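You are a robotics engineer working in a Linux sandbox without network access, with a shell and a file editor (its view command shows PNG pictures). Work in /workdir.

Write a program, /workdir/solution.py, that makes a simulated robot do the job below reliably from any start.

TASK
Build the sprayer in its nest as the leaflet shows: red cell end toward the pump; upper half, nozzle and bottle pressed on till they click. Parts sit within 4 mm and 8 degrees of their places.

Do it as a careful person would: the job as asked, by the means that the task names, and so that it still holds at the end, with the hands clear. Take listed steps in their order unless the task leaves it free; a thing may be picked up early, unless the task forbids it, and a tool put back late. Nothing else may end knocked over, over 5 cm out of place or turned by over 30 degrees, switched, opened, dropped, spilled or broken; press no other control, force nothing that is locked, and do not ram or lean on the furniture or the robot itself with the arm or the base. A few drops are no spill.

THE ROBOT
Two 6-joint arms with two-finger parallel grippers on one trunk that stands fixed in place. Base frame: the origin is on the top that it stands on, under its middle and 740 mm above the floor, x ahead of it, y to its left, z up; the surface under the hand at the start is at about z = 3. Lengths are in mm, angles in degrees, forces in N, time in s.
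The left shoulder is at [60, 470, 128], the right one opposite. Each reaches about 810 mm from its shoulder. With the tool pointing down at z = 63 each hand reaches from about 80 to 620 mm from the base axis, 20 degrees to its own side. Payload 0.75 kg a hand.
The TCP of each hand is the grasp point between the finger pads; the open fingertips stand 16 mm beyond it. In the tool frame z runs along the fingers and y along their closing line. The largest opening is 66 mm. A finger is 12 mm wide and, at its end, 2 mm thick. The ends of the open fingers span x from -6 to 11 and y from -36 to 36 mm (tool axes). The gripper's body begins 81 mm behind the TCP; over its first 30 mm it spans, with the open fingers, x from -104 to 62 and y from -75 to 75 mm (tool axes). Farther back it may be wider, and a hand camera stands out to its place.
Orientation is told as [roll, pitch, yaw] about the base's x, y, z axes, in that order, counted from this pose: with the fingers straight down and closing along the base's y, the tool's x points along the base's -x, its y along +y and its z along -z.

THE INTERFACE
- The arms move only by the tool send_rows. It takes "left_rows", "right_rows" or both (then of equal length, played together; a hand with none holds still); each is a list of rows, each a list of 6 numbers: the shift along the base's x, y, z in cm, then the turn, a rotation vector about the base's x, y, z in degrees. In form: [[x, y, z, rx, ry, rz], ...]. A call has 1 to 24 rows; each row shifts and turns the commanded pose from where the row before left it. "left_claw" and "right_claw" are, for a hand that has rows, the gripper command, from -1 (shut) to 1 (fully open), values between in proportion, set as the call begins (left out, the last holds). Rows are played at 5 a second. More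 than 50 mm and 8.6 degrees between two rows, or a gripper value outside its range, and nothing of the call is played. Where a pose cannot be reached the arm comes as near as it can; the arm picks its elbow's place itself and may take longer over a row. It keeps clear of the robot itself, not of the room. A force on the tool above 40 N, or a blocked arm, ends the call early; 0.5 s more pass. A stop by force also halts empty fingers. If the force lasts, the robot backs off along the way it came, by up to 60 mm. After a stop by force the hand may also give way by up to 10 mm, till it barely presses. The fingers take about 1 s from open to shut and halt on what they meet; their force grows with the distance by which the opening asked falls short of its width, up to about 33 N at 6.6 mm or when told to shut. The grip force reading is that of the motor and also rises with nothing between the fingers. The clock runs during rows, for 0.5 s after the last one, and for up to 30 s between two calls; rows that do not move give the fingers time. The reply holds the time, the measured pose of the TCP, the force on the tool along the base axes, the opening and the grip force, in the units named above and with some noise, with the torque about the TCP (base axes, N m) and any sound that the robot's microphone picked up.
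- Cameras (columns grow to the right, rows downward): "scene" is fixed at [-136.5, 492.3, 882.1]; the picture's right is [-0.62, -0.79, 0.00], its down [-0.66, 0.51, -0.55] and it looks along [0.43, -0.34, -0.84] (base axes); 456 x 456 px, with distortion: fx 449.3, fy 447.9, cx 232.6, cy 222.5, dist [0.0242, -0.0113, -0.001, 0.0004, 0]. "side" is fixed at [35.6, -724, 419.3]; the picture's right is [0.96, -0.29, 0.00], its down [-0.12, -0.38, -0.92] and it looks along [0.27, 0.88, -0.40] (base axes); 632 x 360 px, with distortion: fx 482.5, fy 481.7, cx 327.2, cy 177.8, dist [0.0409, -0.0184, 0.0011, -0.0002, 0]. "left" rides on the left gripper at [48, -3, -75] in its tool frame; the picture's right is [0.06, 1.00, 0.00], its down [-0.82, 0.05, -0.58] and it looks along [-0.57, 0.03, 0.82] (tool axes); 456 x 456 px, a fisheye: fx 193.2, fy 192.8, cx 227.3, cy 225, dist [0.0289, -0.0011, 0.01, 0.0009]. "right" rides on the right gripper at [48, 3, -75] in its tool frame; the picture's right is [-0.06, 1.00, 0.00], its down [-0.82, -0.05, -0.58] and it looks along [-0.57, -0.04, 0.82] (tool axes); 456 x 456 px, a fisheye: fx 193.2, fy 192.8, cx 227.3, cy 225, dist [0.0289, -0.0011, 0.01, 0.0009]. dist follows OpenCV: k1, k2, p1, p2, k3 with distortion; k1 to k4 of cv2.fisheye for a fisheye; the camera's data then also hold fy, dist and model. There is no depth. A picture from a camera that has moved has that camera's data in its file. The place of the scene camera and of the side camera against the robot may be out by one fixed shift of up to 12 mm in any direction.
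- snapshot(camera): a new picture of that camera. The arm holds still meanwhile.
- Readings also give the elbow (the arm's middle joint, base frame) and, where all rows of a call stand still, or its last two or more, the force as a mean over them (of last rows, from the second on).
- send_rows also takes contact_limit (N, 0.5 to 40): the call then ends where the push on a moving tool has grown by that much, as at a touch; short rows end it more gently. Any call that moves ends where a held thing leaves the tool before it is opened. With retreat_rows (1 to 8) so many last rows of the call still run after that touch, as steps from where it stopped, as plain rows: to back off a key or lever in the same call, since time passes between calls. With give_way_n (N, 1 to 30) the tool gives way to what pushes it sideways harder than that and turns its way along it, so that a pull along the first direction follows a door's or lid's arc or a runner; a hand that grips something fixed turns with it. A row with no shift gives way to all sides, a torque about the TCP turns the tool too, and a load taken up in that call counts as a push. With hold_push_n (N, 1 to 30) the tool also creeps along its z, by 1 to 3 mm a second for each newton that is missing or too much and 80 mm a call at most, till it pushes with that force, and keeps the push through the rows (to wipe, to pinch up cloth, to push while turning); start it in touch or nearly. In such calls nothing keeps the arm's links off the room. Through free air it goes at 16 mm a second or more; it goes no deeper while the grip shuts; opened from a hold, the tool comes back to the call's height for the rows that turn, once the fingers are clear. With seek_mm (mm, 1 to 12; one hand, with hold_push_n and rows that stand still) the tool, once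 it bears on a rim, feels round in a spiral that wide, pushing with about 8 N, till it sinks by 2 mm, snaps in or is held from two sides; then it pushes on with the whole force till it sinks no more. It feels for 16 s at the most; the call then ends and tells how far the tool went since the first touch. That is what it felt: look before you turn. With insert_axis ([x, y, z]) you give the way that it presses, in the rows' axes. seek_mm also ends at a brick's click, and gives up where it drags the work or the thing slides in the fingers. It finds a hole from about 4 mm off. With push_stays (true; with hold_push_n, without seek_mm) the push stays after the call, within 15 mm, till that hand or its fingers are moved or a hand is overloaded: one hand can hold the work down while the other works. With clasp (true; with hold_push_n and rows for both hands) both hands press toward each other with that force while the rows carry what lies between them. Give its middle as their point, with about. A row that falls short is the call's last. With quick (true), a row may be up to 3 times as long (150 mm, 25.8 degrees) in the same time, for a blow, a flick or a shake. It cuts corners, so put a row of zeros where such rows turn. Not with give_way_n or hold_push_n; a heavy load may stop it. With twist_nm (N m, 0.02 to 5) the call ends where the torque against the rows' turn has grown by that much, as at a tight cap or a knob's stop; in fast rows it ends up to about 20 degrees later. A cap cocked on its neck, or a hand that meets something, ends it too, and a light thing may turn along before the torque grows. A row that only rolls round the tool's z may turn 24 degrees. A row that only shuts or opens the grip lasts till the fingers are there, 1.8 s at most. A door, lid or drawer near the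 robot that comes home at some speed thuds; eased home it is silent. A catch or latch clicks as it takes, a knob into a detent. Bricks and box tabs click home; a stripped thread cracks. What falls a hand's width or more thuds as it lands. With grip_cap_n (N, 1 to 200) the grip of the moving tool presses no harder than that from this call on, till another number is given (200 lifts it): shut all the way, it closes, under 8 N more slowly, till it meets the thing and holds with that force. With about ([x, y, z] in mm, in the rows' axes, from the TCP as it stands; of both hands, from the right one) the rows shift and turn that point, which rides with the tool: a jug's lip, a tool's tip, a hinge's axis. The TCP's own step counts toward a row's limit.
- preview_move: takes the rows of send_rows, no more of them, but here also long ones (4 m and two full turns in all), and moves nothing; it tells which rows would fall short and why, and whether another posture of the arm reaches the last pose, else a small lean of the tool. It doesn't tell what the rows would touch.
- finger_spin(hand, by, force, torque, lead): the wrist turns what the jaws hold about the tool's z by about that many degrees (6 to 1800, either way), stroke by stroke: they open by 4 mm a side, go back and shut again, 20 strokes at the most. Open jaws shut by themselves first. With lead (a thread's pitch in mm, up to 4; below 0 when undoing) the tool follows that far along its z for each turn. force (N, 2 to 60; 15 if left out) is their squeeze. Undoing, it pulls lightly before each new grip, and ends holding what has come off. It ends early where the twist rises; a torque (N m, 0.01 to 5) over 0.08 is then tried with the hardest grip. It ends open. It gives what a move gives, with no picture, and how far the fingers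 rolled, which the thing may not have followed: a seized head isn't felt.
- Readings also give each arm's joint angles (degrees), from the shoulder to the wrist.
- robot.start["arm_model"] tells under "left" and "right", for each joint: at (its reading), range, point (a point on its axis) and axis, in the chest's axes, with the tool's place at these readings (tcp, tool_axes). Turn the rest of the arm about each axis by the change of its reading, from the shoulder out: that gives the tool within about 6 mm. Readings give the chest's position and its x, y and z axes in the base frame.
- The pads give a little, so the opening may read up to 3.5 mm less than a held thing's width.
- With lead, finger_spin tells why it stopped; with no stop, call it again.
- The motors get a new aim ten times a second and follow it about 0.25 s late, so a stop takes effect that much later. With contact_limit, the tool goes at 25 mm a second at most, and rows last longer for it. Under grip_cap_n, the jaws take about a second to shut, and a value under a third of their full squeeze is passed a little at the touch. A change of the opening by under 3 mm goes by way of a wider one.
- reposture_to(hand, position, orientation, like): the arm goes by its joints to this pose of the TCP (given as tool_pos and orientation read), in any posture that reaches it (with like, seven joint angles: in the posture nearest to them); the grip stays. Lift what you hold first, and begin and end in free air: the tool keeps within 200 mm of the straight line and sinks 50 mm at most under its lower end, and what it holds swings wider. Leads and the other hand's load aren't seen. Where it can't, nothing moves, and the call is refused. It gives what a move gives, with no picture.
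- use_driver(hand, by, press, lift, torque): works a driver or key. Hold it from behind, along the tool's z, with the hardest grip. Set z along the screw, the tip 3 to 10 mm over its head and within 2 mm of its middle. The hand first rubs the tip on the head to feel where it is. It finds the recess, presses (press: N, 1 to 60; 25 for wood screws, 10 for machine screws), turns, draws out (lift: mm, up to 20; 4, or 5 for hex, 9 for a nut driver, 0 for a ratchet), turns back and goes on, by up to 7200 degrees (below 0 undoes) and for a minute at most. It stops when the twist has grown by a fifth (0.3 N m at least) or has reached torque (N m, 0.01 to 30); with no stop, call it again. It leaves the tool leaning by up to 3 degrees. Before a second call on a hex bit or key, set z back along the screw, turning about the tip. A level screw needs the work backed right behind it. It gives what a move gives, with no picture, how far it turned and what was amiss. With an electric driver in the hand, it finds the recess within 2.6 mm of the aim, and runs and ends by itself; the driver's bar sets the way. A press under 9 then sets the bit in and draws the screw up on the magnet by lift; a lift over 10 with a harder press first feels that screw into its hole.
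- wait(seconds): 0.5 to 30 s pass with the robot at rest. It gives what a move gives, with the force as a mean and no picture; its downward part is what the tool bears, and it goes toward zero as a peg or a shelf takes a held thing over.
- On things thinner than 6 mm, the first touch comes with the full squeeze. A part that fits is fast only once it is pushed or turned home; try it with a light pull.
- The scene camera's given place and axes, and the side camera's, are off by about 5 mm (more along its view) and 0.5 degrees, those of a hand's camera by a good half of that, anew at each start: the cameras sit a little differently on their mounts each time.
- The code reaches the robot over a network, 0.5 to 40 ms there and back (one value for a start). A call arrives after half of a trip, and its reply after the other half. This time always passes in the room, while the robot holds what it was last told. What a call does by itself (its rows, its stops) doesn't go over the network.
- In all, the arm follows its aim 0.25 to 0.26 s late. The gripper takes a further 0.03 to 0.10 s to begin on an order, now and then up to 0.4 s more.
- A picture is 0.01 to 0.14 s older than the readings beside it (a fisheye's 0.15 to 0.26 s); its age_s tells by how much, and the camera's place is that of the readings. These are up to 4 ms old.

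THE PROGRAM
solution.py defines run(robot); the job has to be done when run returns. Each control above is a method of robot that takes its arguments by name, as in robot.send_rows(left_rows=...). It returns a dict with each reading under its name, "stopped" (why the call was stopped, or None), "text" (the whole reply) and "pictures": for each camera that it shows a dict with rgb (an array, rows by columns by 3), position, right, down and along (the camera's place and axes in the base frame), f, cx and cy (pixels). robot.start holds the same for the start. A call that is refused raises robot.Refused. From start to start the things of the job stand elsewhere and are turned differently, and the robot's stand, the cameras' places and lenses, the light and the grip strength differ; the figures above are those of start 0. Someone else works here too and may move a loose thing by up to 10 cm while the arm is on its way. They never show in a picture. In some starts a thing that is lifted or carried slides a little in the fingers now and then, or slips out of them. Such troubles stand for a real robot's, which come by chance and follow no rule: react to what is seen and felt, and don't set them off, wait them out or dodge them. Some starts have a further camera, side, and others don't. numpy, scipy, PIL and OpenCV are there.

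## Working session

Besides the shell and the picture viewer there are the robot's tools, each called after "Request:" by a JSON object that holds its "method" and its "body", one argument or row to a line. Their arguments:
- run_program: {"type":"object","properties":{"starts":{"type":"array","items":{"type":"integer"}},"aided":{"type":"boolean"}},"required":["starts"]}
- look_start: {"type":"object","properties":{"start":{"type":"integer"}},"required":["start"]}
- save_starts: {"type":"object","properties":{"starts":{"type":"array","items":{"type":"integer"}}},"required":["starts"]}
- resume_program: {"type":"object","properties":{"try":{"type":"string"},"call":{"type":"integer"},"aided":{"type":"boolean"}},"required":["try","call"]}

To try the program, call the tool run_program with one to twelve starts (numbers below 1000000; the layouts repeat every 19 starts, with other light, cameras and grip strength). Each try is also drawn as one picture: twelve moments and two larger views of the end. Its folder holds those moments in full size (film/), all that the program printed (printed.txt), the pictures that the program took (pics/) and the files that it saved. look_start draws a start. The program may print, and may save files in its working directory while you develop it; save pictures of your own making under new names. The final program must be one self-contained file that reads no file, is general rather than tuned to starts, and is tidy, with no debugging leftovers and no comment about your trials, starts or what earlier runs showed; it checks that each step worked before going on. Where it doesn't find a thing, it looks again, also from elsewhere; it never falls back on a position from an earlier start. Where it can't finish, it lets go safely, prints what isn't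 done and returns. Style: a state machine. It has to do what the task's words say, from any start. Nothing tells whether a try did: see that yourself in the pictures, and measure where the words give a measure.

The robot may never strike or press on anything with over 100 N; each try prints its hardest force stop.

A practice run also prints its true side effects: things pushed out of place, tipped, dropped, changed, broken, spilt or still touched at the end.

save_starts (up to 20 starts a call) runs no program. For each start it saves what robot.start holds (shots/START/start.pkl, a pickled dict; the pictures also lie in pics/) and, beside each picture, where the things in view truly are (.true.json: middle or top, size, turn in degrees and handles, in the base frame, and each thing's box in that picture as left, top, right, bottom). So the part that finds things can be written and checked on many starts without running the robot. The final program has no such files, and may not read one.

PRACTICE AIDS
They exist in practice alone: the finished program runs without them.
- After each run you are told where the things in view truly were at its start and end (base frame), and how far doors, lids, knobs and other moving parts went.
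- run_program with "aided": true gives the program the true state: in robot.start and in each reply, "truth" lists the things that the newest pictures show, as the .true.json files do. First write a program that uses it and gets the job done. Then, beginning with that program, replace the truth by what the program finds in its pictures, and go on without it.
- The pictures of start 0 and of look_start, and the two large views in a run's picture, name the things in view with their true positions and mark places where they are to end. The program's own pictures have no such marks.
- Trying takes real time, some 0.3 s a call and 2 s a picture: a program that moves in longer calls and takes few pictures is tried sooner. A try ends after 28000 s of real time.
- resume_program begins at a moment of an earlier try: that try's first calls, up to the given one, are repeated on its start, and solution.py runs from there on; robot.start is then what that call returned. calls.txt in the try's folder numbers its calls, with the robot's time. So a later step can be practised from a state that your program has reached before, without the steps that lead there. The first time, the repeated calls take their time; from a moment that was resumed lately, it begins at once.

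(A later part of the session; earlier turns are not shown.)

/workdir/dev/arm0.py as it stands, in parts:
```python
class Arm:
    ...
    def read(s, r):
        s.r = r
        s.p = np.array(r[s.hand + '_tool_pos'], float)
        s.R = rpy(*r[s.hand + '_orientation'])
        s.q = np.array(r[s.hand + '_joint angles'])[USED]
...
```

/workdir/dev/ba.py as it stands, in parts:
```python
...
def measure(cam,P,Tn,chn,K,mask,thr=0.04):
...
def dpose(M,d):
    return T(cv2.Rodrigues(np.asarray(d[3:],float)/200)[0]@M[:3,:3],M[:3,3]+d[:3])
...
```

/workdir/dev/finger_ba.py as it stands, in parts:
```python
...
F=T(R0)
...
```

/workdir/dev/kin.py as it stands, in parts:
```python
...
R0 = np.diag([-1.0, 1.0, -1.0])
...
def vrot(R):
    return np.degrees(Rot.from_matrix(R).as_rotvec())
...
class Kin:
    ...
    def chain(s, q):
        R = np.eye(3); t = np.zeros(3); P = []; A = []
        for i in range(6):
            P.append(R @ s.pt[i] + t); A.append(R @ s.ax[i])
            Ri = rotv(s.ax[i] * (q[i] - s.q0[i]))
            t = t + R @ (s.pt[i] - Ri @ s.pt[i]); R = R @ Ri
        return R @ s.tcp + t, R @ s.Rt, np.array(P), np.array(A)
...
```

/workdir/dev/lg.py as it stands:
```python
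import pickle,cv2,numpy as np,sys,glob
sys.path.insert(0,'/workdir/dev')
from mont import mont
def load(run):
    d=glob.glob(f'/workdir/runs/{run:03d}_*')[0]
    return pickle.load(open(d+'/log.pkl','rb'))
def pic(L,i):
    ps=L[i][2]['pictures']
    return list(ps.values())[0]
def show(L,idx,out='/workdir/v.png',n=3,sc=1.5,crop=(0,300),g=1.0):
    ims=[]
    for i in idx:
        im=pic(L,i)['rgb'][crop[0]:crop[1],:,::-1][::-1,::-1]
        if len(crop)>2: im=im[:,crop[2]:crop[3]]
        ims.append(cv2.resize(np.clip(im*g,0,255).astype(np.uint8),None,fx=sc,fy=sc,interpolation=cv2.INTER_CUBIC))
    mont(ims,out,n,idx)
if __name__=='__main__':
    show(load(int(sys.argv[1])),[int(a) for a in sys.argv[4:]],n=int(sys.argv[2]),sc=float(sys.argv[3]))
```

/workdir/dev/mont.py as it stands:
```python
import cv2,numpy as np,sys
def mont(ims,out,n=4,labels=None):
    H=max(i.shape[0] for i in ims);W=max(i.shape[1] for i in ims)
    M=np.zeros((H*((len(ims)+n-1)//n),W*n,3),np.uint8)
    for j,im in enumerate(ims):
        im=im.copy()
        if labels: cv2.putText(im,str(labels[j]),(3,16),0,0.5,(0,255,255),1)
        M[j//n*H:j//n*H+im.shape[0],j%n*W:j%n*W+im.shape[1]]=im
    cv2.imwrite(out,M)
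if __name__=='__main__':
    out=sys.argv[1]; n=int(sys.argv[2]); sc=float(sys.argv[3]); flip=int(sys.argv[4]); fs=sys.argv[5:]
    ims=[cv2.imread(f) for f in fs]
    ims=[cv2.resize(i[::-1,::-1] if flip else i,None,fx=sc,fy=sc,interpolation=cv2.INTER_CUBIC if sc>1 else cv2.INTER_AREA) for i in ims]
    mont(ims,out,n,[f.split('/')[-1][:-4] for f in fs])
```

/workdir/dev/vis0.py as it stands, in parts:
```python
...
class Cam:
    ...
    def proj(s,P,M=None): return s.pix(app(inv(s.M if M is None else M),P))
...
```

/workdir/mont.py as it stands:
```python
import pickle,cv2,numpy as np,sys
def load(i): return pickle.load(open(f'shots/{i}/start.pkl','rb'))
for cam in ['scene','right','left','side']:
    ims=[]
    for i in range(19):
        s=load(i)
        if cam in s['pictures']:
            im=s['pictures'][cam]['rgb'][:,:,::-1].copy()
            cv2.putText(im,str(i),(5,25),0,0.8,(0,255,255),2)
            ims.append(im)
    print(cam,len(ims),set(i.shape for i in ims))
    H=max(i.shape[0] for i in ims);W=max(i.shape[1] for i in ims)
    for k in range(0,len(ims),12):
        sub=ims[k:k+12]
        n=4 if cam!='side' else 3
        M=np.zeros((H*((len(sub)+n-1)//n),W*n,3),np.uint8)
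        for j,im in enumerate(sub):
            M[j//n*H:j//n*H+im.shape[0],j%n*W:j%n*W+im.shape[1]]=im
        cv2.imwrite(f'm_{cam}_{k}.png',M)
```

```bash
cd /workdir; python3 dev/mont.py v.png 2 1.6 0 runs/009_start6/pics/000_scene.png runs/009_start6/pics/000_side.png runs/009_start6/pics/000_left.png runs/009_start6/pics/000_right.png; cat shots/6/*/*scene*.true.json 2>/dev/null | head -50; ls shots/6 shots/6/*
```

```text
{"time_s": 0.0, "things": [{"name": "lower housing half", "centre": [172.0, 238.0, 8.0], "size": [200.0, 181.0, 20.0], "yaw": -101.0, "tilt": 2, "foot_top_z": [-6.0, 22.0], "box": [148, 267, 253, 395]}, {"name": "sprayer pump", "centre": [142.0, -83.0, 12.0], "size": [94.0, 24.0, 24.0], "yaw": -90.0, "tilt": 0, "foot_top_z": [0.0, 24.0], "box": [318, 230, 350, 258]}, {"name": "purple battery cell", "centre": [267.0, -75.0, 15.0], "size": [15.0, 50.0, 14.0], "yaw": -67.0, "tilt": 0, "foot_top_z": [8.0, 22.0], "box": [278, 207, 301, 218]}, {"name": "flanged bottle collar", "centre": [230.0, -261.0, 20.0], "size": [27.0, 27.0, 22.0], "yaw": -90.0, "tilt": 90, "foot_top_z": [5.0, 34.0], "box": [345, 173, 359, 187]}, {"name": "black-keyed switch panel", "centre": [395.0, -225.0, 23.0], "size": [55.0, 33.0, 8.0], "yaw": 0.0, "tilt": 90, "foot_top_z": [6.0, 40.0], "box": [282, 146, 300, 161]}, {"name": "muzzle plate", "centre": [395.0, -301.0, 23.0], "size": [55.0, 33.0, 14.0], "yaw": 0.0, "tilt": 90, "foot_top_z": [6.0, 40.0], "box": [301, 133, 318, 149]}, {"name": "upper housing half", "centre": [493.0, 312.0, 10.0], "size": [200.0, 181.0, 20.0], "yaw": -157.0, "tilt": 0, "foot_top_z": [0.0, 20.0], "box": [29, 209, 101, 281]}, {"name": "spray nozzle", "centre": [334.0, -327.0, 15.0], "size": [18.0, 18.0, 20.0], "yaw": 0.0, "tilt": 90, "foot_top_z":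 [5.0, 24.0], "box": [329, 145, 339, 153]}, {"name": "sprayer bottle", "centre": [239.0, -322.0, 24.0], "size": [36.0, 36.0, 109.0], "yaw": -90.0, "tilt": 90, "foot_top_z": [6.0, 43.0], "box": [345, 151, 386, 181]}, {"name": "sprayer leaflet", "centre": [577.0, -99.0, 133.0], "size": [420.0, 193.0, 265.0], "yaw": -91.0, "tilt": 0, "foot_top_z": [0.0, 265.0], "box": [108, 18, 288, 201]}]}shots/6/start.pkl

shots/6:
pics
start.pkl

shots/6/pics:
000_left.json
000_left.png
000_left.true.json
000_right.json
000_right.png
000_right.true.json
000_scene.json
000_scene.png
000_scene.true.json
000_side.json
000_side.png
000_side.true.json
```

View /workdir/v.png

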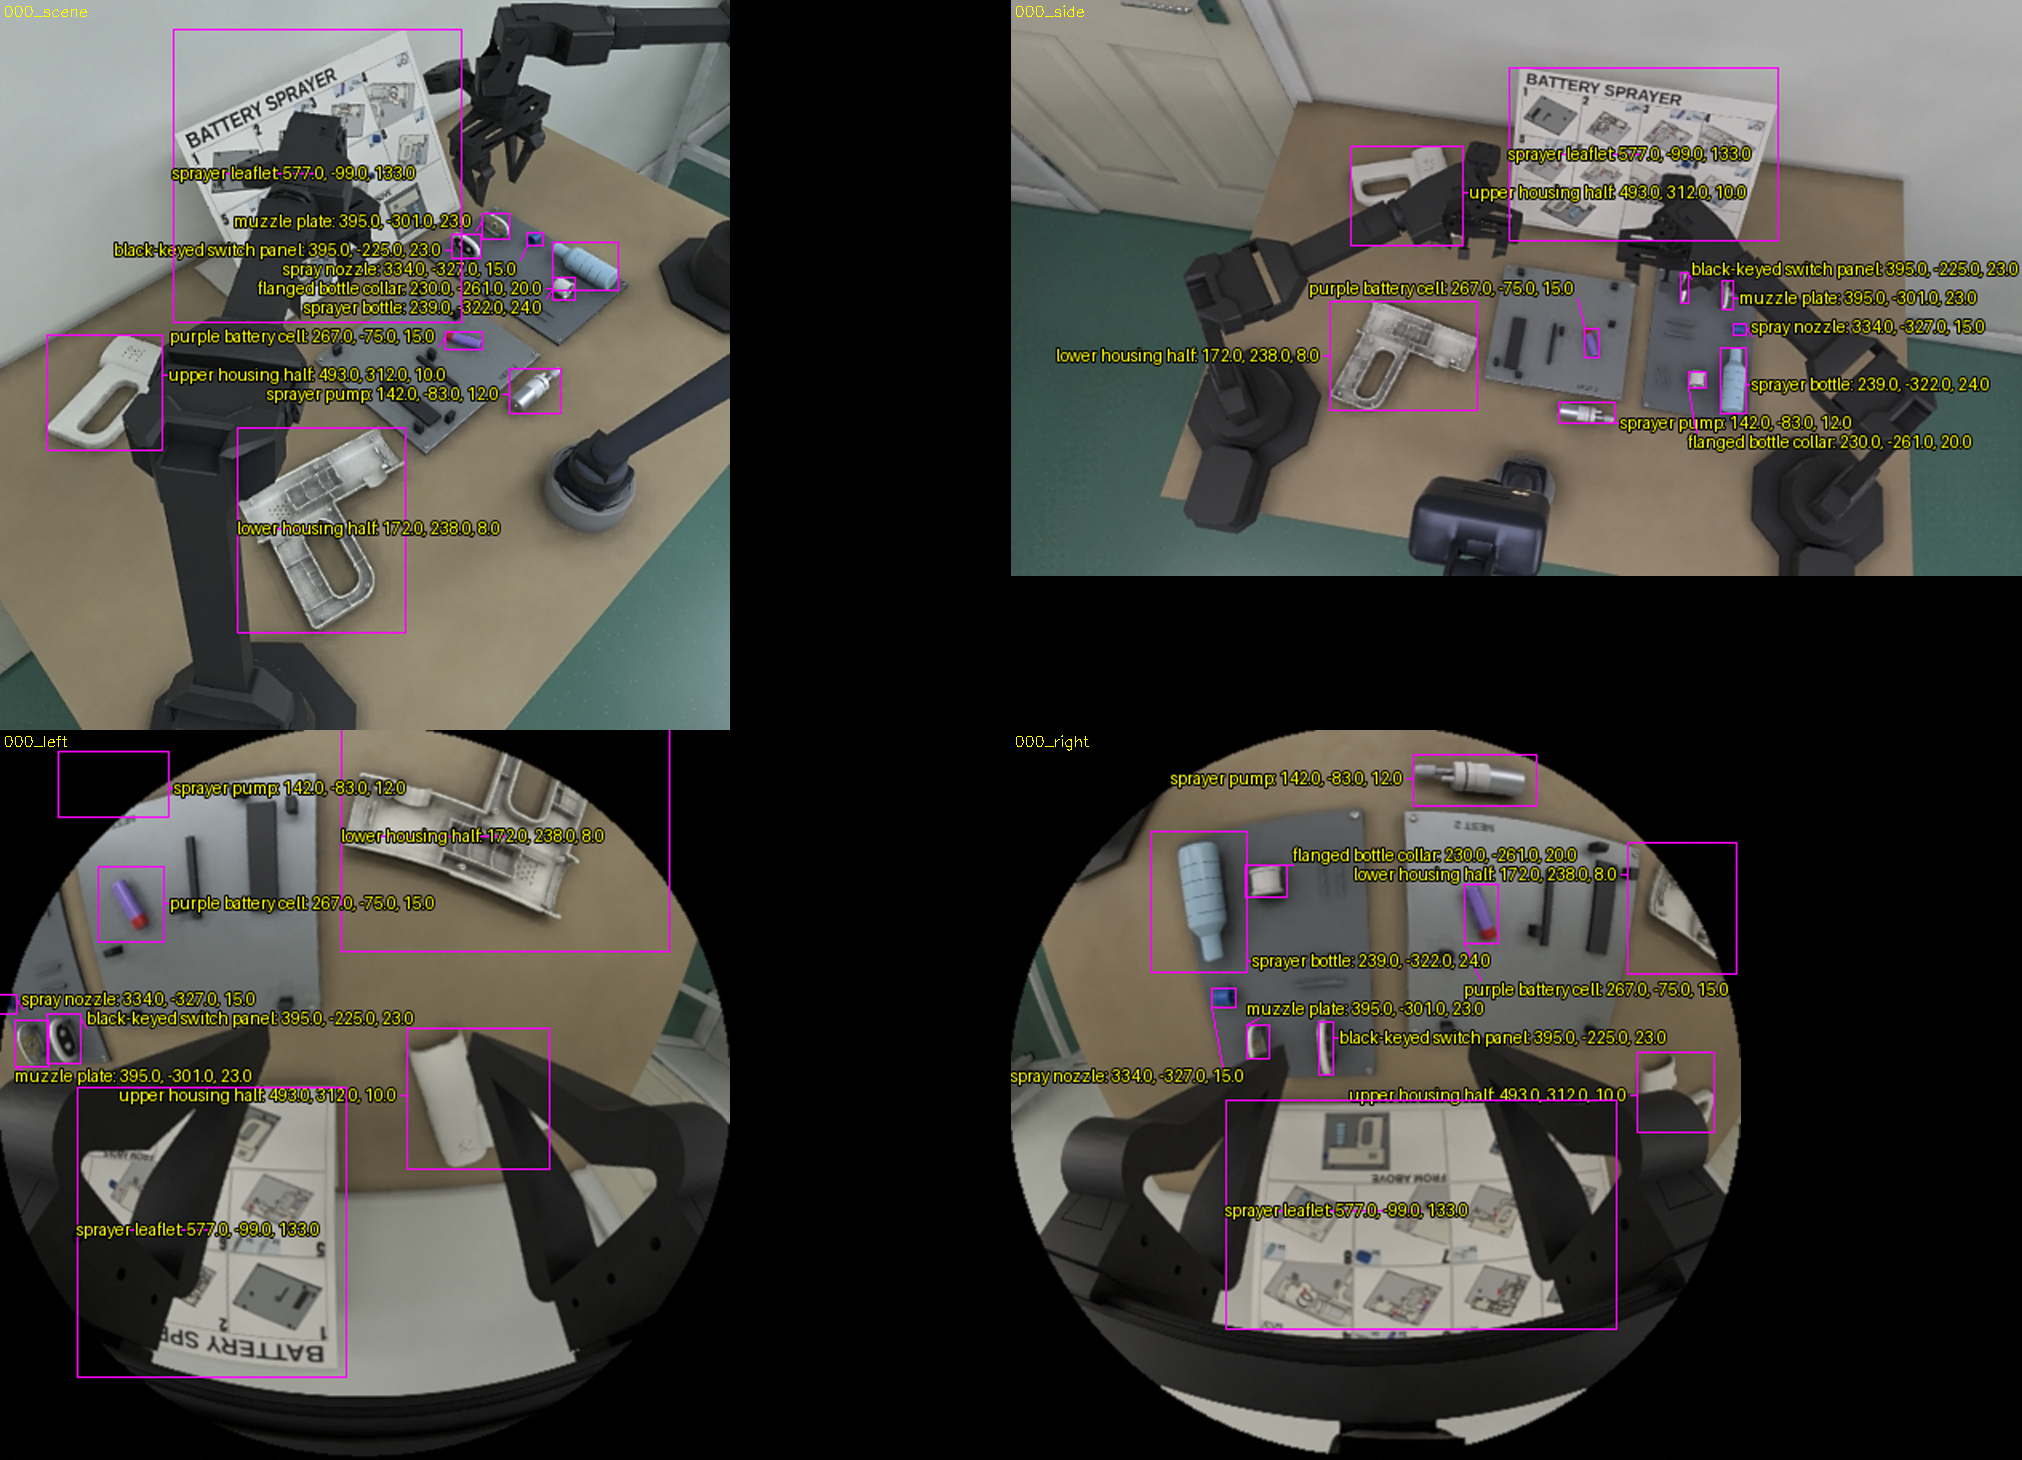

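```bash
cd /workdir/dev; cat > t.py <<'E'
from finger_ba import *
ims=[]
for s,h,g in groups:
    if s==6 and h=='left':
        for c in (g[0],g[1],g[3]):
            print(c.open)
            im=cv2.resize(np.clip(c.rgb[170:370,110:350,::-1]*2.2,0,255).astype(np.uint8),None,fx=2.2,fy=2.2,interpolation=cv2.INTER_CUBIC)
            ims.append(im)
mont(ims,'../v.png',3)
E
python3 t.py
```

```text
66.0
50.2
17.0
```

View /workdir/v.png

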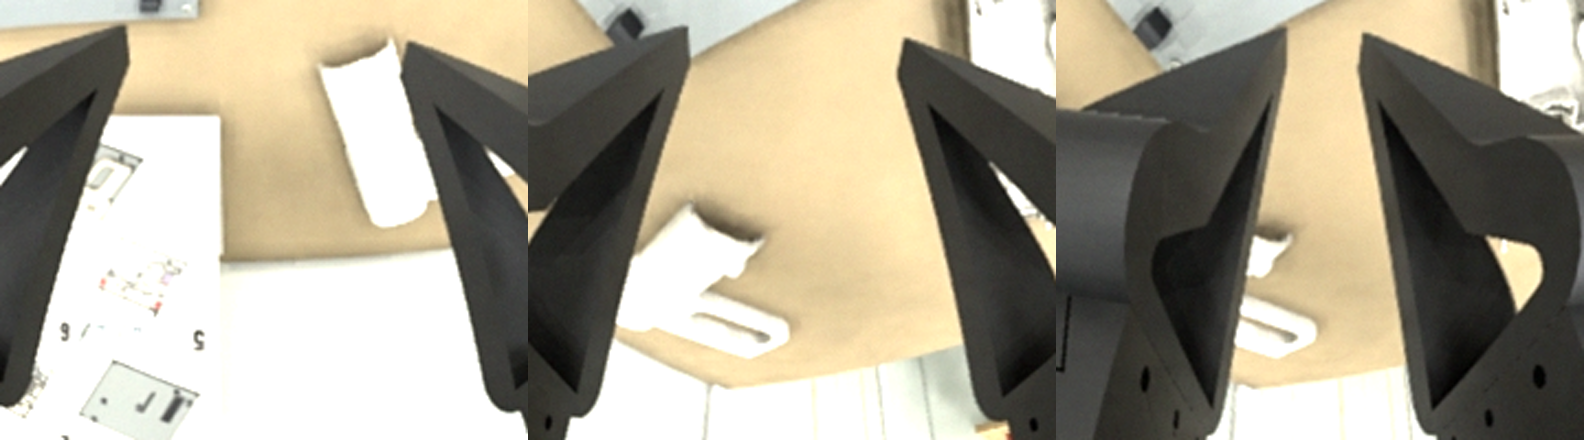

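```bash
cd /workdir/dev; cat > finger_fit.py <<'E'
from finger_ba import *
# segments in tool frame, for the finger on side sg
def segs(t,o):
    P=[];D=[]
    for sg in (-1,1):
        a=np.array([t['xa'],o/2+t['y0'],t['za']]); b=np.array([t['xb'],o/2+t['y0'],t['zb']]); c=np.array([t['xc'],o/2+t['y1'],-35.])
        d=np.array([t['xb'],o/2+t['th'],t['zb']]); e=np.array([t['xe'],o/2+t['w'],-12.])
        for p,q,u in ((c,a,np.linspace(0.02,0.93,16)),(a,b,np.linspace(0.2,0.8,6)),(d,e,np.linspace(0.08,0.9,12))):
            P.append((p+(q-p)*u[:,None])*[1,sg,1]); D.append(np.tile((q-p)/np.linalg.norm(q-p)*[1,sg,1]*sg,(len(u),1)))
    return app(F,np.vstack(P)),app(F,np.vstack(D))
th=dict(xa=-6,xb=5,za=16,zb=16,xc=-8,y0=0,y1=0,th=2,xe=8,w=15)
th0=dict(th); free=list(th); full=np.full((456,456),1,np.uint8)
for it,K in enumerate([7,7,6,5,4,3,3,2.5,2.5,2,2,2]):
    n=len(free); N=n+6*len(groups); H=np.zeros((N,N)); g=np.zeros(N); R=[]
    for gi,(s,h,G) in enumerate(groups):
        idx=np.r_[np.arange(n),n+6*gi+np.arange(6)]
        for c in G:
            P,D=segs(th,c.open)
            if not hasattr(c,'ch'): c.ch={'dark':-np.log(cv2.GaussianBlur(c.rgb.astype(np.float32).mean(2),(0,0),0.5)+30)}
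            q,nr,ok,b=measure(c,P,D,[sys.argv[1]+'dark']*len(P),K,full,0.08); u=c.proj(P); r=((q-u)*nr).sum(1); J=np.zeros((len(P),n+6))
            for j,k in enumerate(free): t2=dict(th); t2[k]+=.05; J[:,j]=((c.proj(segs(t2,c.open)[0])-u)*nr).sum(1)/.05
            for j in range(6): J[:,n+j]=((c.proj(P,dpose(c.M,np.eye(6)[j]*0.05))-u)*nr).sum(1)/0.05
            sg=max(0.35,K/4); w=ok/(1+(r/sg)**2)**1.5/sg**2
            H[np.ix_(idx,idx)]+=J.T@(J*w[:,None]); g[idx]+=J.T@(w*r); R.append(np.where(ok,r,np.nan)); c.r=R[-1]
        c=G[0]; d0=np.r_[c.read[:3,3]-c.M[:3,3],np.radians(vrot(c.read[:3,:3]@c.M[:3,:3].T))*200]; W=np.repeat([1/4,1/0.8**2],3)
        H[idx[n:],idx[n:]]+=W; g[idx[n:]]+=W*d0
    for j,k in enumerate(free):
        sg={'za':0.05,'xa':0.05}.get(k,3) if len(sys.argv)>2 else 3
        H[j,j]+=1/sg**2; g[j]+=(th0[k]-th[k])/sg**2
    d=np.linalg.solve(H,g)
    for j,k in enumerate(free): th[k]+=d[j]
    for gi,(s,h,G) in enumerate(groups):
        M=dpose(G[0].M,d[n+6*gi:n+6*gi+6])
        for c in G: c.M=M
R=np.array(R); print({k:round(float(v),2) for k,v in th.items()},'found',np.isfinite(R).mean(),'med',np.nanmedian(np.abs(R)))
print(np.nanmedian(R,0).round(2))
E=np.array([np.r_[(F@G[0].M)[:3,3]-(F@G[0].read)[:3,3],vrot(R0@G[0].M[:3,:3]@G[0].read[:3,:3].T@R0)] for s,h,G in groups]); print(E.mean(0),E.std(0)); print(E[8:16])
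E
python3 finger_fit.py '' ; python3 finger_fit.py '-'
```

```text
{'xa': -3.33, 'xb': 3.04, 'za': 12.37, 'zb': 17.41, 'xc': -11.56, 'y0': -0.94, 'y1': 0.98, 'th': 1.74, 'xe': 9.41, 'w': 15.54} found 0.03755252100840336 med 0.35222934186458
[-0.63 -0.44 -0.02  0.38  0.67  0.82  0.1   0.1  -0.23 -0.02  0.73  0.61 -0.33 -0.05 -0.05  0.6   0.    0.09 -0.18 -0.11  0.02  0.11   nan  0.1    nan   nan   nan   nan   nan
   nan   nan   nan   nan   nan -0.33 -1.44 -0.29  0.    0.89  1.01 -0.09  0.37 -0.25 -0.15  0.63 -0.13  0.   -0.1  -0.36 -0.71 -0.04  0.3   0.11 -0.06 -0.33 -0.32 -0.03   nan
   nan   nan   nan   nan   nan   nan  0.1  -1.58   nan   nan]
[ 0.02 -0.02  0.01 -0.    0.    0.  ] [0.85 1.27 0.28 0.03 0.02 0.02]
[[ 0.42 -0.89 -0.04  0.01  0.01  0.01]
 [ 0.08  0.18 -0.01 -0.    0.   -0.  ]
 [-0.91  1.41 -0.55 -0.02 -0.03 -0.  ]
 [-1.99 -2.56 -0.09  0.04 -0.03  0.05]
 [-0.69 -1.56  0.19  0.01 -0.01  0.01]
 [-0.79  2.59 -0.72 -0.07 -0.01 -0.03]
 [ 0.11 -0.23 -0.01  0.    0.    0.  ]
 [ 1.7  -0.34  0.91 -0.01  0.04  0.02]]
{'xa': -1.68, 'xb': 7.72, 'za': 15.43, 'zb': 15.44, 'xc': -19.95, 'y0': 0.09, 'y1': 5.17, 'th': 2.63, 'xe': 13.23, 'w': 14.4} found 0.8962710084033614 med 0.14190466701984236
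[-0.05 -0.01 -0.06 -0.02 -0.02 -0.01  0.02 -0.01  0.06  0.    0.04  0.01 -0.01  0.01  0.02  0.02  0.01  0.    0.02 -0.   -0.    0.01  0.14  0.05 -0.08 -0.14 -0.14 -0.18 -0.32
 -0.36 -0.5  -0.63 -0.68 -0.74  0.03  0.02  0.04  0.02 -0.03 -0.04  0.02  0.03  0.02 -0.02  0.04 -0.   -0.   -0.01 -0.01  0.01 -0.01 -0.03 -0.03  0.01  0.    0.01  0.17  0.09
  0.04 -0.01 -0.09 -0.16 -0.26 -0.3  -0.47 -0.55 -0.68 -0.76]
[-0.   -0.24 -0.05 -0.06 -0.    0.03] [1.99 1.71 2.96 0.16 0.11 0.19]
[[ 0.66  2.69  1.38 -0.29  0.07 -0.12]
 [ 1.44 -1.31 -1.58  0.25  0.06 -0.07]
 [-2.16 -1.6   1.35 -0.19  0.37 -0.06]
 [ 2.12  1.35 -2.2  -0.39  0.1   0.06]
 [-2.5  -1.88  1.71 -0.3   0.06  0.01]
 [ 6.2  -0.56 -6.27 -0.07  0.09  0.13]
 [-2.18 -1.77  3.07 -0.25 -0.03 -0.02]
 [ 0.11  0.8  -3.14 -0.06 -0.12 -0.06]]/workdir/dev/finger_fit.py:36: RuntimeWarning: All-NaN slice encountered
  print(np.nanmedian(R,0).round(2))
```

```bash
cd /workdir/dev; cat armana.py | head -60; python3 -c "
import pickle
L=pickle.load(open('../runs/007_start6/log.pkl','rb'))
print(len(L)); r=L[5][2]; print({k:v for k,v in r.items() if k!='text'}); print(r['text'])
print(L[0][2]['arm_model'])
for l in L[-12:-9]:
  for k,p in l[2]['pictures'].items(): print(k,{a:b for a,b in p.items() if a!='rgb'})
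"
```

```text
from ba import *
import nest_ba as nb
th,_=pickle.load(open('nest6.pkl','rb'))
mask=cv2.erode(nb.mask,np.ones((9,9),np.uint8))
res={}
for s in (5,6,13):
    d=f'../runs/007_start{s}/'; L=pickle.load(open(d+'log.pkl','rb')); off,o=pickle.load(open(d+'arm.pkl','rb'))
    K={h:Kin(L[0][2],h) for h in ('left','right')}
    def model(t):
        sol,chs=nb.model(th); return [V+off*[1,1,0] for V in sol],chs
    rows=[]; last={}
    for tag,h,clk,qc,qj,qm,F,Tq,i in o:
        if i is None: continue
        best=None
        for sx,sy in ([(0,0)] if h in last else [(a,b) for a in (-14,0,14) for b in (-14,0,14)]):
            c=Cam(pic(L,i))
            tool=T(*K[h].fk(qm)[::-1]); X=inv(tool)@c.read
            if h in last: c.M=T(*K[h].fk(qm+last[h])[::-1])@X
            c.M=dpose(c.M,[0,0,0,sx,sy,0])
            bundle([c],[mask],model,{},[],[14,12,10,8,6,4,3,3,2,2],nb.occ,camsig=(10,20),verbose=False,step=4)
            sc=(np.abs(c.rec[1])<0.6).sum()
            if best is None or sc>best[0]: best=(sc,c)
        sc,c=best; tt=c.M@inv(X); qt=K[h].ik(tt[:3,3],tt[:3,:3],qm); last[h]=qt-qm
        rows.append((tag,h,qc,qm,qt,tt[:3,3]-tool[:3,3],vrot(tt[:3,:3]@tool[:3,:3].T),sc,c.nfit,c.M,c.read,X))
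    res[s]=rows
pickle.dump(res,open('armana.pkl','wb'))
for s,rows in res.items():
    print('start',s)
    for k,(tag,h,qc,qm,qt,dp,dr,sc,n,*_) in enumerate(rows):
        if tag in('wide','home') and s!=13 or (s==5 and k%2==0): print(tag,h[0],qm.round(0),'cmd',(qm-qc).round(1),'true',(qt-qm).round(2),dp.round(1),sc,n)
258
{'stopped': None, 'clock': 10.1, 'left_tool_pos': [280.5, 329.4, 202.0], 'left_orientation': [-0.1, 0.2, 0.0], 'left_wrist_force': [3.7, -2.5, 2.2], 'left_mean force': [3.67, -2.49, 2.05], 'left_wrist_torque': [0.1, 0.09, -0.05], 'left_opening': 66.0, 'left_finger_force': 0.0, 'left_joint angles': [32.3, -18.1, 0.0, 113.8, 0.2, 84.5, 32.3], 'left_elbow': [31.0, 489.3, 433.6], 'right_tool_pos': [287.3, -48.5, 121.4], 'right_orientation': [0.4, -10.4, 2.9], 'right_wrist_force': [-0.5, -3.5, 0.2], 'right_mean force': [-0.03, -0.49, 1.34], 'right_wrist_torque': [0.18, 0.03, 0.01], 'right_opening': 66.2, 'right_finger_force': 0.1, 'right_joint angles': [65.4, 22.0, 0.0, 80.8, -9.5, 72.3, 64.9], 'right_elbow': [130.5, -317.4, 384.6], "right joints allow a turn about the tool's z of": [110.0, -240.0], 'chest position': [0.2, 0.1, 128.0], 'chest axes': [[1.0, 0.0, 0.0], [0.0, 1.0, 0.0], [0.0, 0.0, 1.0]], 'truth': [{'name': 'lower housing half', 'centre': [172.0, 238.0, 8.0], 'size': [200.0, 181.0, 20.0], 'yaw': -101.0, 'tilt': 2, 'foot_top_z': [-6.0, 22.0]}, {'name': 'sprayer pump', 'centre': [142.0, -83.0, 12.0], 'size': [94.0, 24.0, 24.0], 'yaw': -90.0, 'tilt': 0, 'foot_top_z': [0.0, 24.0]}, {'name': 'purple battery cell', 'centre': [267.0, -75.0, 15.0], 'size': [15.0, 50.0, 14.0], 'yaw': -67.0, 'tilt': 0, 'foot_top_z': [8.0, 22.0]}, {'name': 'flanged bottle collar', 'centre': [230.0, -261.0, 20.0], 'size': [27.0, 27.0, 22.0], 'yaw': -90.0, 'tilt': 90, 'foot_top_z':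 [5.0, 34.0]}, {'name': 'black-keyed switch panel', 'centre': [395.0, -225.0, 23.0], 'size': [55.0, 33.0, 8.0], 'yaw': 0.0, 'tilt': 90, 'foot_top_z': [6.0, 40.0]}, {'name': 'muzzle plate', 'centre': [395.0, -301.0, 23.0], 'size': [55.0, 33.0, 14.0], 'yaw': 0.0, 'tilt': 90, 'foot_top_z': [6.0, 40.0]}, {'name': 'upper housing half', 'centre': [493.0, 312.0, 10.0], 'size': [200.0, 181.0, 20.0], 'yaw': -157.0, 'tilt': 0, 'foot_top_z': [0.0, 20.0]}, {'name': 'spray nozzle', 'centre': [334.0, -327.0, 15.0], 'size': [18.0, 18.0, 20.0], 'yaw': 0.0, 'tilt': 90, 'foot_top_z': [5.0, 24.0]}, {'name': 'sprayer bottle', 'centre': [239.0, -322.0, 24.0], 'size': [36.0, 36.0, 109.0], 'yaw': -90.0, 'tilt': 90, 'foot_top_z': [6.0, 43.0]}, {'name': 'sprayer leaflet', 'centre': [577.0, -99.0, 133.0], 'size': [420.0, 193.0, 265.0], 'yaw': -91.0, 'tilt': 0, 'foot_top_z': [0.0, 265.0]}], 'pictures': {}}
clock: 10.1
left_tool_pos: [280.5, 329.4, 202.0]
left_orientation: [-0.1, 0.2, 0.0]
left_wrist_force: [3.7, -2.5, 2.2]
left_mean force: [3.67, -2.49, 2.05]
left_wrist_torque: [0.1, 0.09, -0.05]
left_opening: 66.0
left_finger_force: 0.0
left_joint angles: [32.3, -18.1, 0.0, 113.8, 0.2, 84.5, 32.3]
left_elbow: [31.0, 489.3, 433.6]
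right_tool_pos: [287.3, -48.5, 121.4]
right_orientation: [0.4, -10.4, 2.9]
right_wrist_force: [-0.5, -3.5, 0.2]
right_mean force: [-0.03, -0.49, 1.34]
right_wrist_torque: [0.18, 0.03, 0.01]
right_opening: 66.2
right_finger_force: 0.1
right_joint angles: [65.4, 22.0, 0.0, 80.8, -9.5, 72.3, 64.9]
right_elbow: [130.5, -317.4, 384.6]
right joints allow a turn about the tool's z of: [110.0, -240.0]
chest position: [0.2, 0.1, 128.0]
chest axes: [[1.0, 0.0, 0.0], [0.0, 1.0, 0.0], [0.0, 0.0, 1.0]]
{'left': {'at': [51.61, 14.19, 0.0, 73.54, 0.06, 93.23, 51.24], 'range': [[-175.0, 175.0], [-104.0, 70.0], [0.0, 0.0], [2.0, 178.0], [-175.0, 175.0], [-105.0, 126.0], [-175.0, 175.0]], 'point': [[60.0, 470.0, -48.0], [60.0, 470.0, 0.0], [60.0, 470.0, 0.0], [141.5, 367.1, 276.3], [265.6, 210.5, 284.2], [327.7, 132.2, 288.2], [326.5, 133.5, 183.4]], 'axis': [[0.0, 0.0, -1.0], [0.7838, 0.6211, 0.0], [0.0, 0.0, 0.0], [0.7838, 0.6211, 0.0], [-0.6206, 0.7832, -0.0396], [0.7838, 0.621, -0.0011], [0.0113, -0.0124, 0.9999]], 'slides': [False, False, False, False, False, False, False], 'tcp': [325.5, 134.7, 88.5], 'tool_axes': [[-0.9999, 0.0056, 0.0105], [0.0057, 0.9999, 0.0123], [-0.0105, 0.0124, -0.9999]]}, 'right': {'at': [50.66, 8.71, 0.0, 81.07, 0.04, 91.14, 50.29], 'range': [[-175.0, 175.0], [-104.0, 70.0], [0.0, 0.0], [2.0, 178.0], [-175.0, 175.0], [-105.0, 126.0], [-175.0, 175.0]], 'point': [[60.0, -470.0, -48.0], [60.0, -470.0, 0.0], [60.0, -470.0, 0.0], [126.1, -389.4, 287.6], [252.9, -234.7, 288.4], [316.3, -157.3, 288.7], [315.2, -158.6, 184.0]], 'axis': [[0.0, 0.0, 1.0], [-0.7734, 0.6339, 0.0], [0.0, 0.0, 0.0], [-0.7734, 0.6339, 0.0], [0.6339, 0.7734, 0.0039], [-0.7734, 0.6339, 0.0007], [-0.0106, -0.0119, -0.9999]], 'slides': [False, False, False, False, False, False, False], 'tcp':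 [314.2, -159.7, 89.0], 'tool_axes': [[-0.9999, -0.0056, 0.0098], [-0.0057, 0.9999, -0.0118], [-0.0098, -0.0119, -0.9999]]}}
left {'position': array([276.5,  35.5, 187.3]), 'right': array([-0.8927,  0.4504,  0.0127]), 'down': array([0.3676, 0.7116, 0.5989]), 'along': array([ 0.2607,  0.5393, -0.8008]), 'f': 193.2, 'cx': 227.3, 'cy': 225.0, 'fy': 192.8, 'dist': array([ 0.0289, -0.0011,  0.01  ,  0.0009]), 'model': 'fisheye', 'age_s': 0.228}
right {'position': array([ 230.7, -326.9,  276.8]), 'right': array([0.0603, 0.9981, 0.0075]), 'down': array([ 0.8163, -0.0537,  0.5751]), 'along': array([ 0.5746, -0.0285, -0.818 ]), 'f': 193.2, 'cx': 227.3, 'cy': 225.0, 'fy': 192.8, 'dist': array([ 0.0289, -0.0011,  0.01  ,  0.0009]), 'model': 'fisheye', 'age_s': 0.162}
```

```bash
cd /workdir/dev; cat > sagfit.py <<'E'
from vis0 import *
np.set_printoptions(precision=3)
X=[[] for j in range(6)];Y=[[] for j in range(6)];G=[[] for j in range(6)];TQ=[];DE=[]
for s in (5,6,13):
    d=f'../runs/007_start{s}/'; L=pickle.load(open(d+'log.pkl','rb')); off,o=pickle.load(open(d+'arm.pkl','rb'))
    K={h:Kin(L[0][2],h) for h in ('left','right')}; last={}
    for tag,h,clk,qc,qj,qm,F,Tq,i in o:
        p,R,P,A=K[h].chain(qm)
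        sgn=np.array([-1,1,1,-1,1,-1]) if h=='left' else np.ones(6)
        if h in last:
            dq=qm-last[h]
            for j in range(6):
                if abs(dq[j])>2.5:
                    tq=lambda x:A[j]@np.cross(x-P[j],[0,0,1.])/100
                    f=[tq(P[2]) if j==1 else 0,tq(P[4]) if j<3 else 0,tq(p-0*R[:,2])-tq(P[4]),tq(p+100*R[:,0])-tq(p),np.sign(dq[j])]
                    X[j].append(f);Y[j].append(qc[j]-qm[j]);G[j].append((s,h))
        last[h]=qm
for j in range(6):
    x=np.array(X[j]);y=np.array(Y[j]); 
    if len(y)<5: continue
    w=np.ones(len(y))
    for it in range(10):
        c=np.linalg.lstsq(x*w[:,None],y*w,rcond=None)[0]; r=y-x@c; w=1/np.sqrt(1+(r/0.2)**2)
    print(j,len(y),c,'res',np.median(np.abs(r)).round(3),r.std().round(3),'feat std',x.std(0),{g:round(float(np.median([a for a,b in zip(r,G[j]) if b==g])),2) for g in sorted(set(G[j]))})
E
python3 sagfit.py; python3 - <<'E'
import sys; sys.path.insert(0,'/workdir/dev')
from vis0 import *
L=load(6)
for i,(n,k,r) in enumerate(L):
    if n=='send_rows' and 'out of reach' in r['text']: print(i,r['stopped'],[l for l in r['text'].split('\n') if 'reach' in l], [a for a in r if not a.startswith(('left_','right_'))]); break
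E
```

```text
0 60 [0.   0.   0.   0.   0.06] res 0.248 0.358 feat std [0.    0.    0.    0.    0.998] {(5, 'left'): 0.49, (5, 'right'): 0.12, (6, 'left'): 0.33, (6, 'right'): -0.14, (13, 'left'): 0.06, (13, 'right'): 0.02}
1 55 [ 0.387 -0.089  0.403  0.341  0.729] res 0.291 0.449 feat std [0.819 0.825 0.316 0.411 0.999] {(5, 'left'): -0.1, (5, 'right'): -0.01, (6, 'left'): -0.24, (6, 'right'): -0.04, (13, 'left'): -0.16, (13, 'right'): 0.19}
2 63 [ 0.     0.072 -0.031 -0.115  0.522] res 0.45 0.637 feat std [0.    0.098 0.299 0.373 0.985] {(5, 'left'): 0.21, (5, 'right'): -0.01, (6, 'left'): 0.25, (6, 'right'): -0.16, (13, 'left'): 0.2, (13, 'right'): -0.19}
3 36 [ 0.     0.    -0.549  0.002  0.125] res 0.211 0.865 feat std [0.    0.    0.207 0.394 0.998] {(5, 'left'): -0.79, (5, 'right'): -0.2, (6, 'right'): -0.02, (13, 'left'): -0.38, (13, 'right'): 0.02}
4 58 [ 0.     0.     0.262 -0.096  0.199] res 0.385 0.63 feat std [0.    0.    0.346 0.394 0.995] {(5, 'left'): -0.58, (5, 'right'): 0.28, (6, 'left'): -0.45, (6, 'right'): 0.23, (13, 'left'): -0.02, (13, 'right'): 0.13}
5 74 [    0.       -0.    -4583.685    14.124     0.026] res 0.244 0.704 feat std [0.    0.    0.    0.013 1.   ] {(5, 'left'): -0.02, (5, 'right'): 0.11, (6, 'left'): 0.02, (6, 'right'): -0.21, (13, 'left'): -0.03, (13, 'right'): 0.13}
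38 None ['right hand out of reach, approached as far as the arm can: row 3 (row 3: the arm is stretched; short by 3.0 mm and 3.0 degrees)'] ['stopped', 'text', 'clock', 'right hand out of reach, approached as far as the arm can', "right joints allow a turn about the tool's z of", 'chest position', 'chest axes', 'pictures']
```

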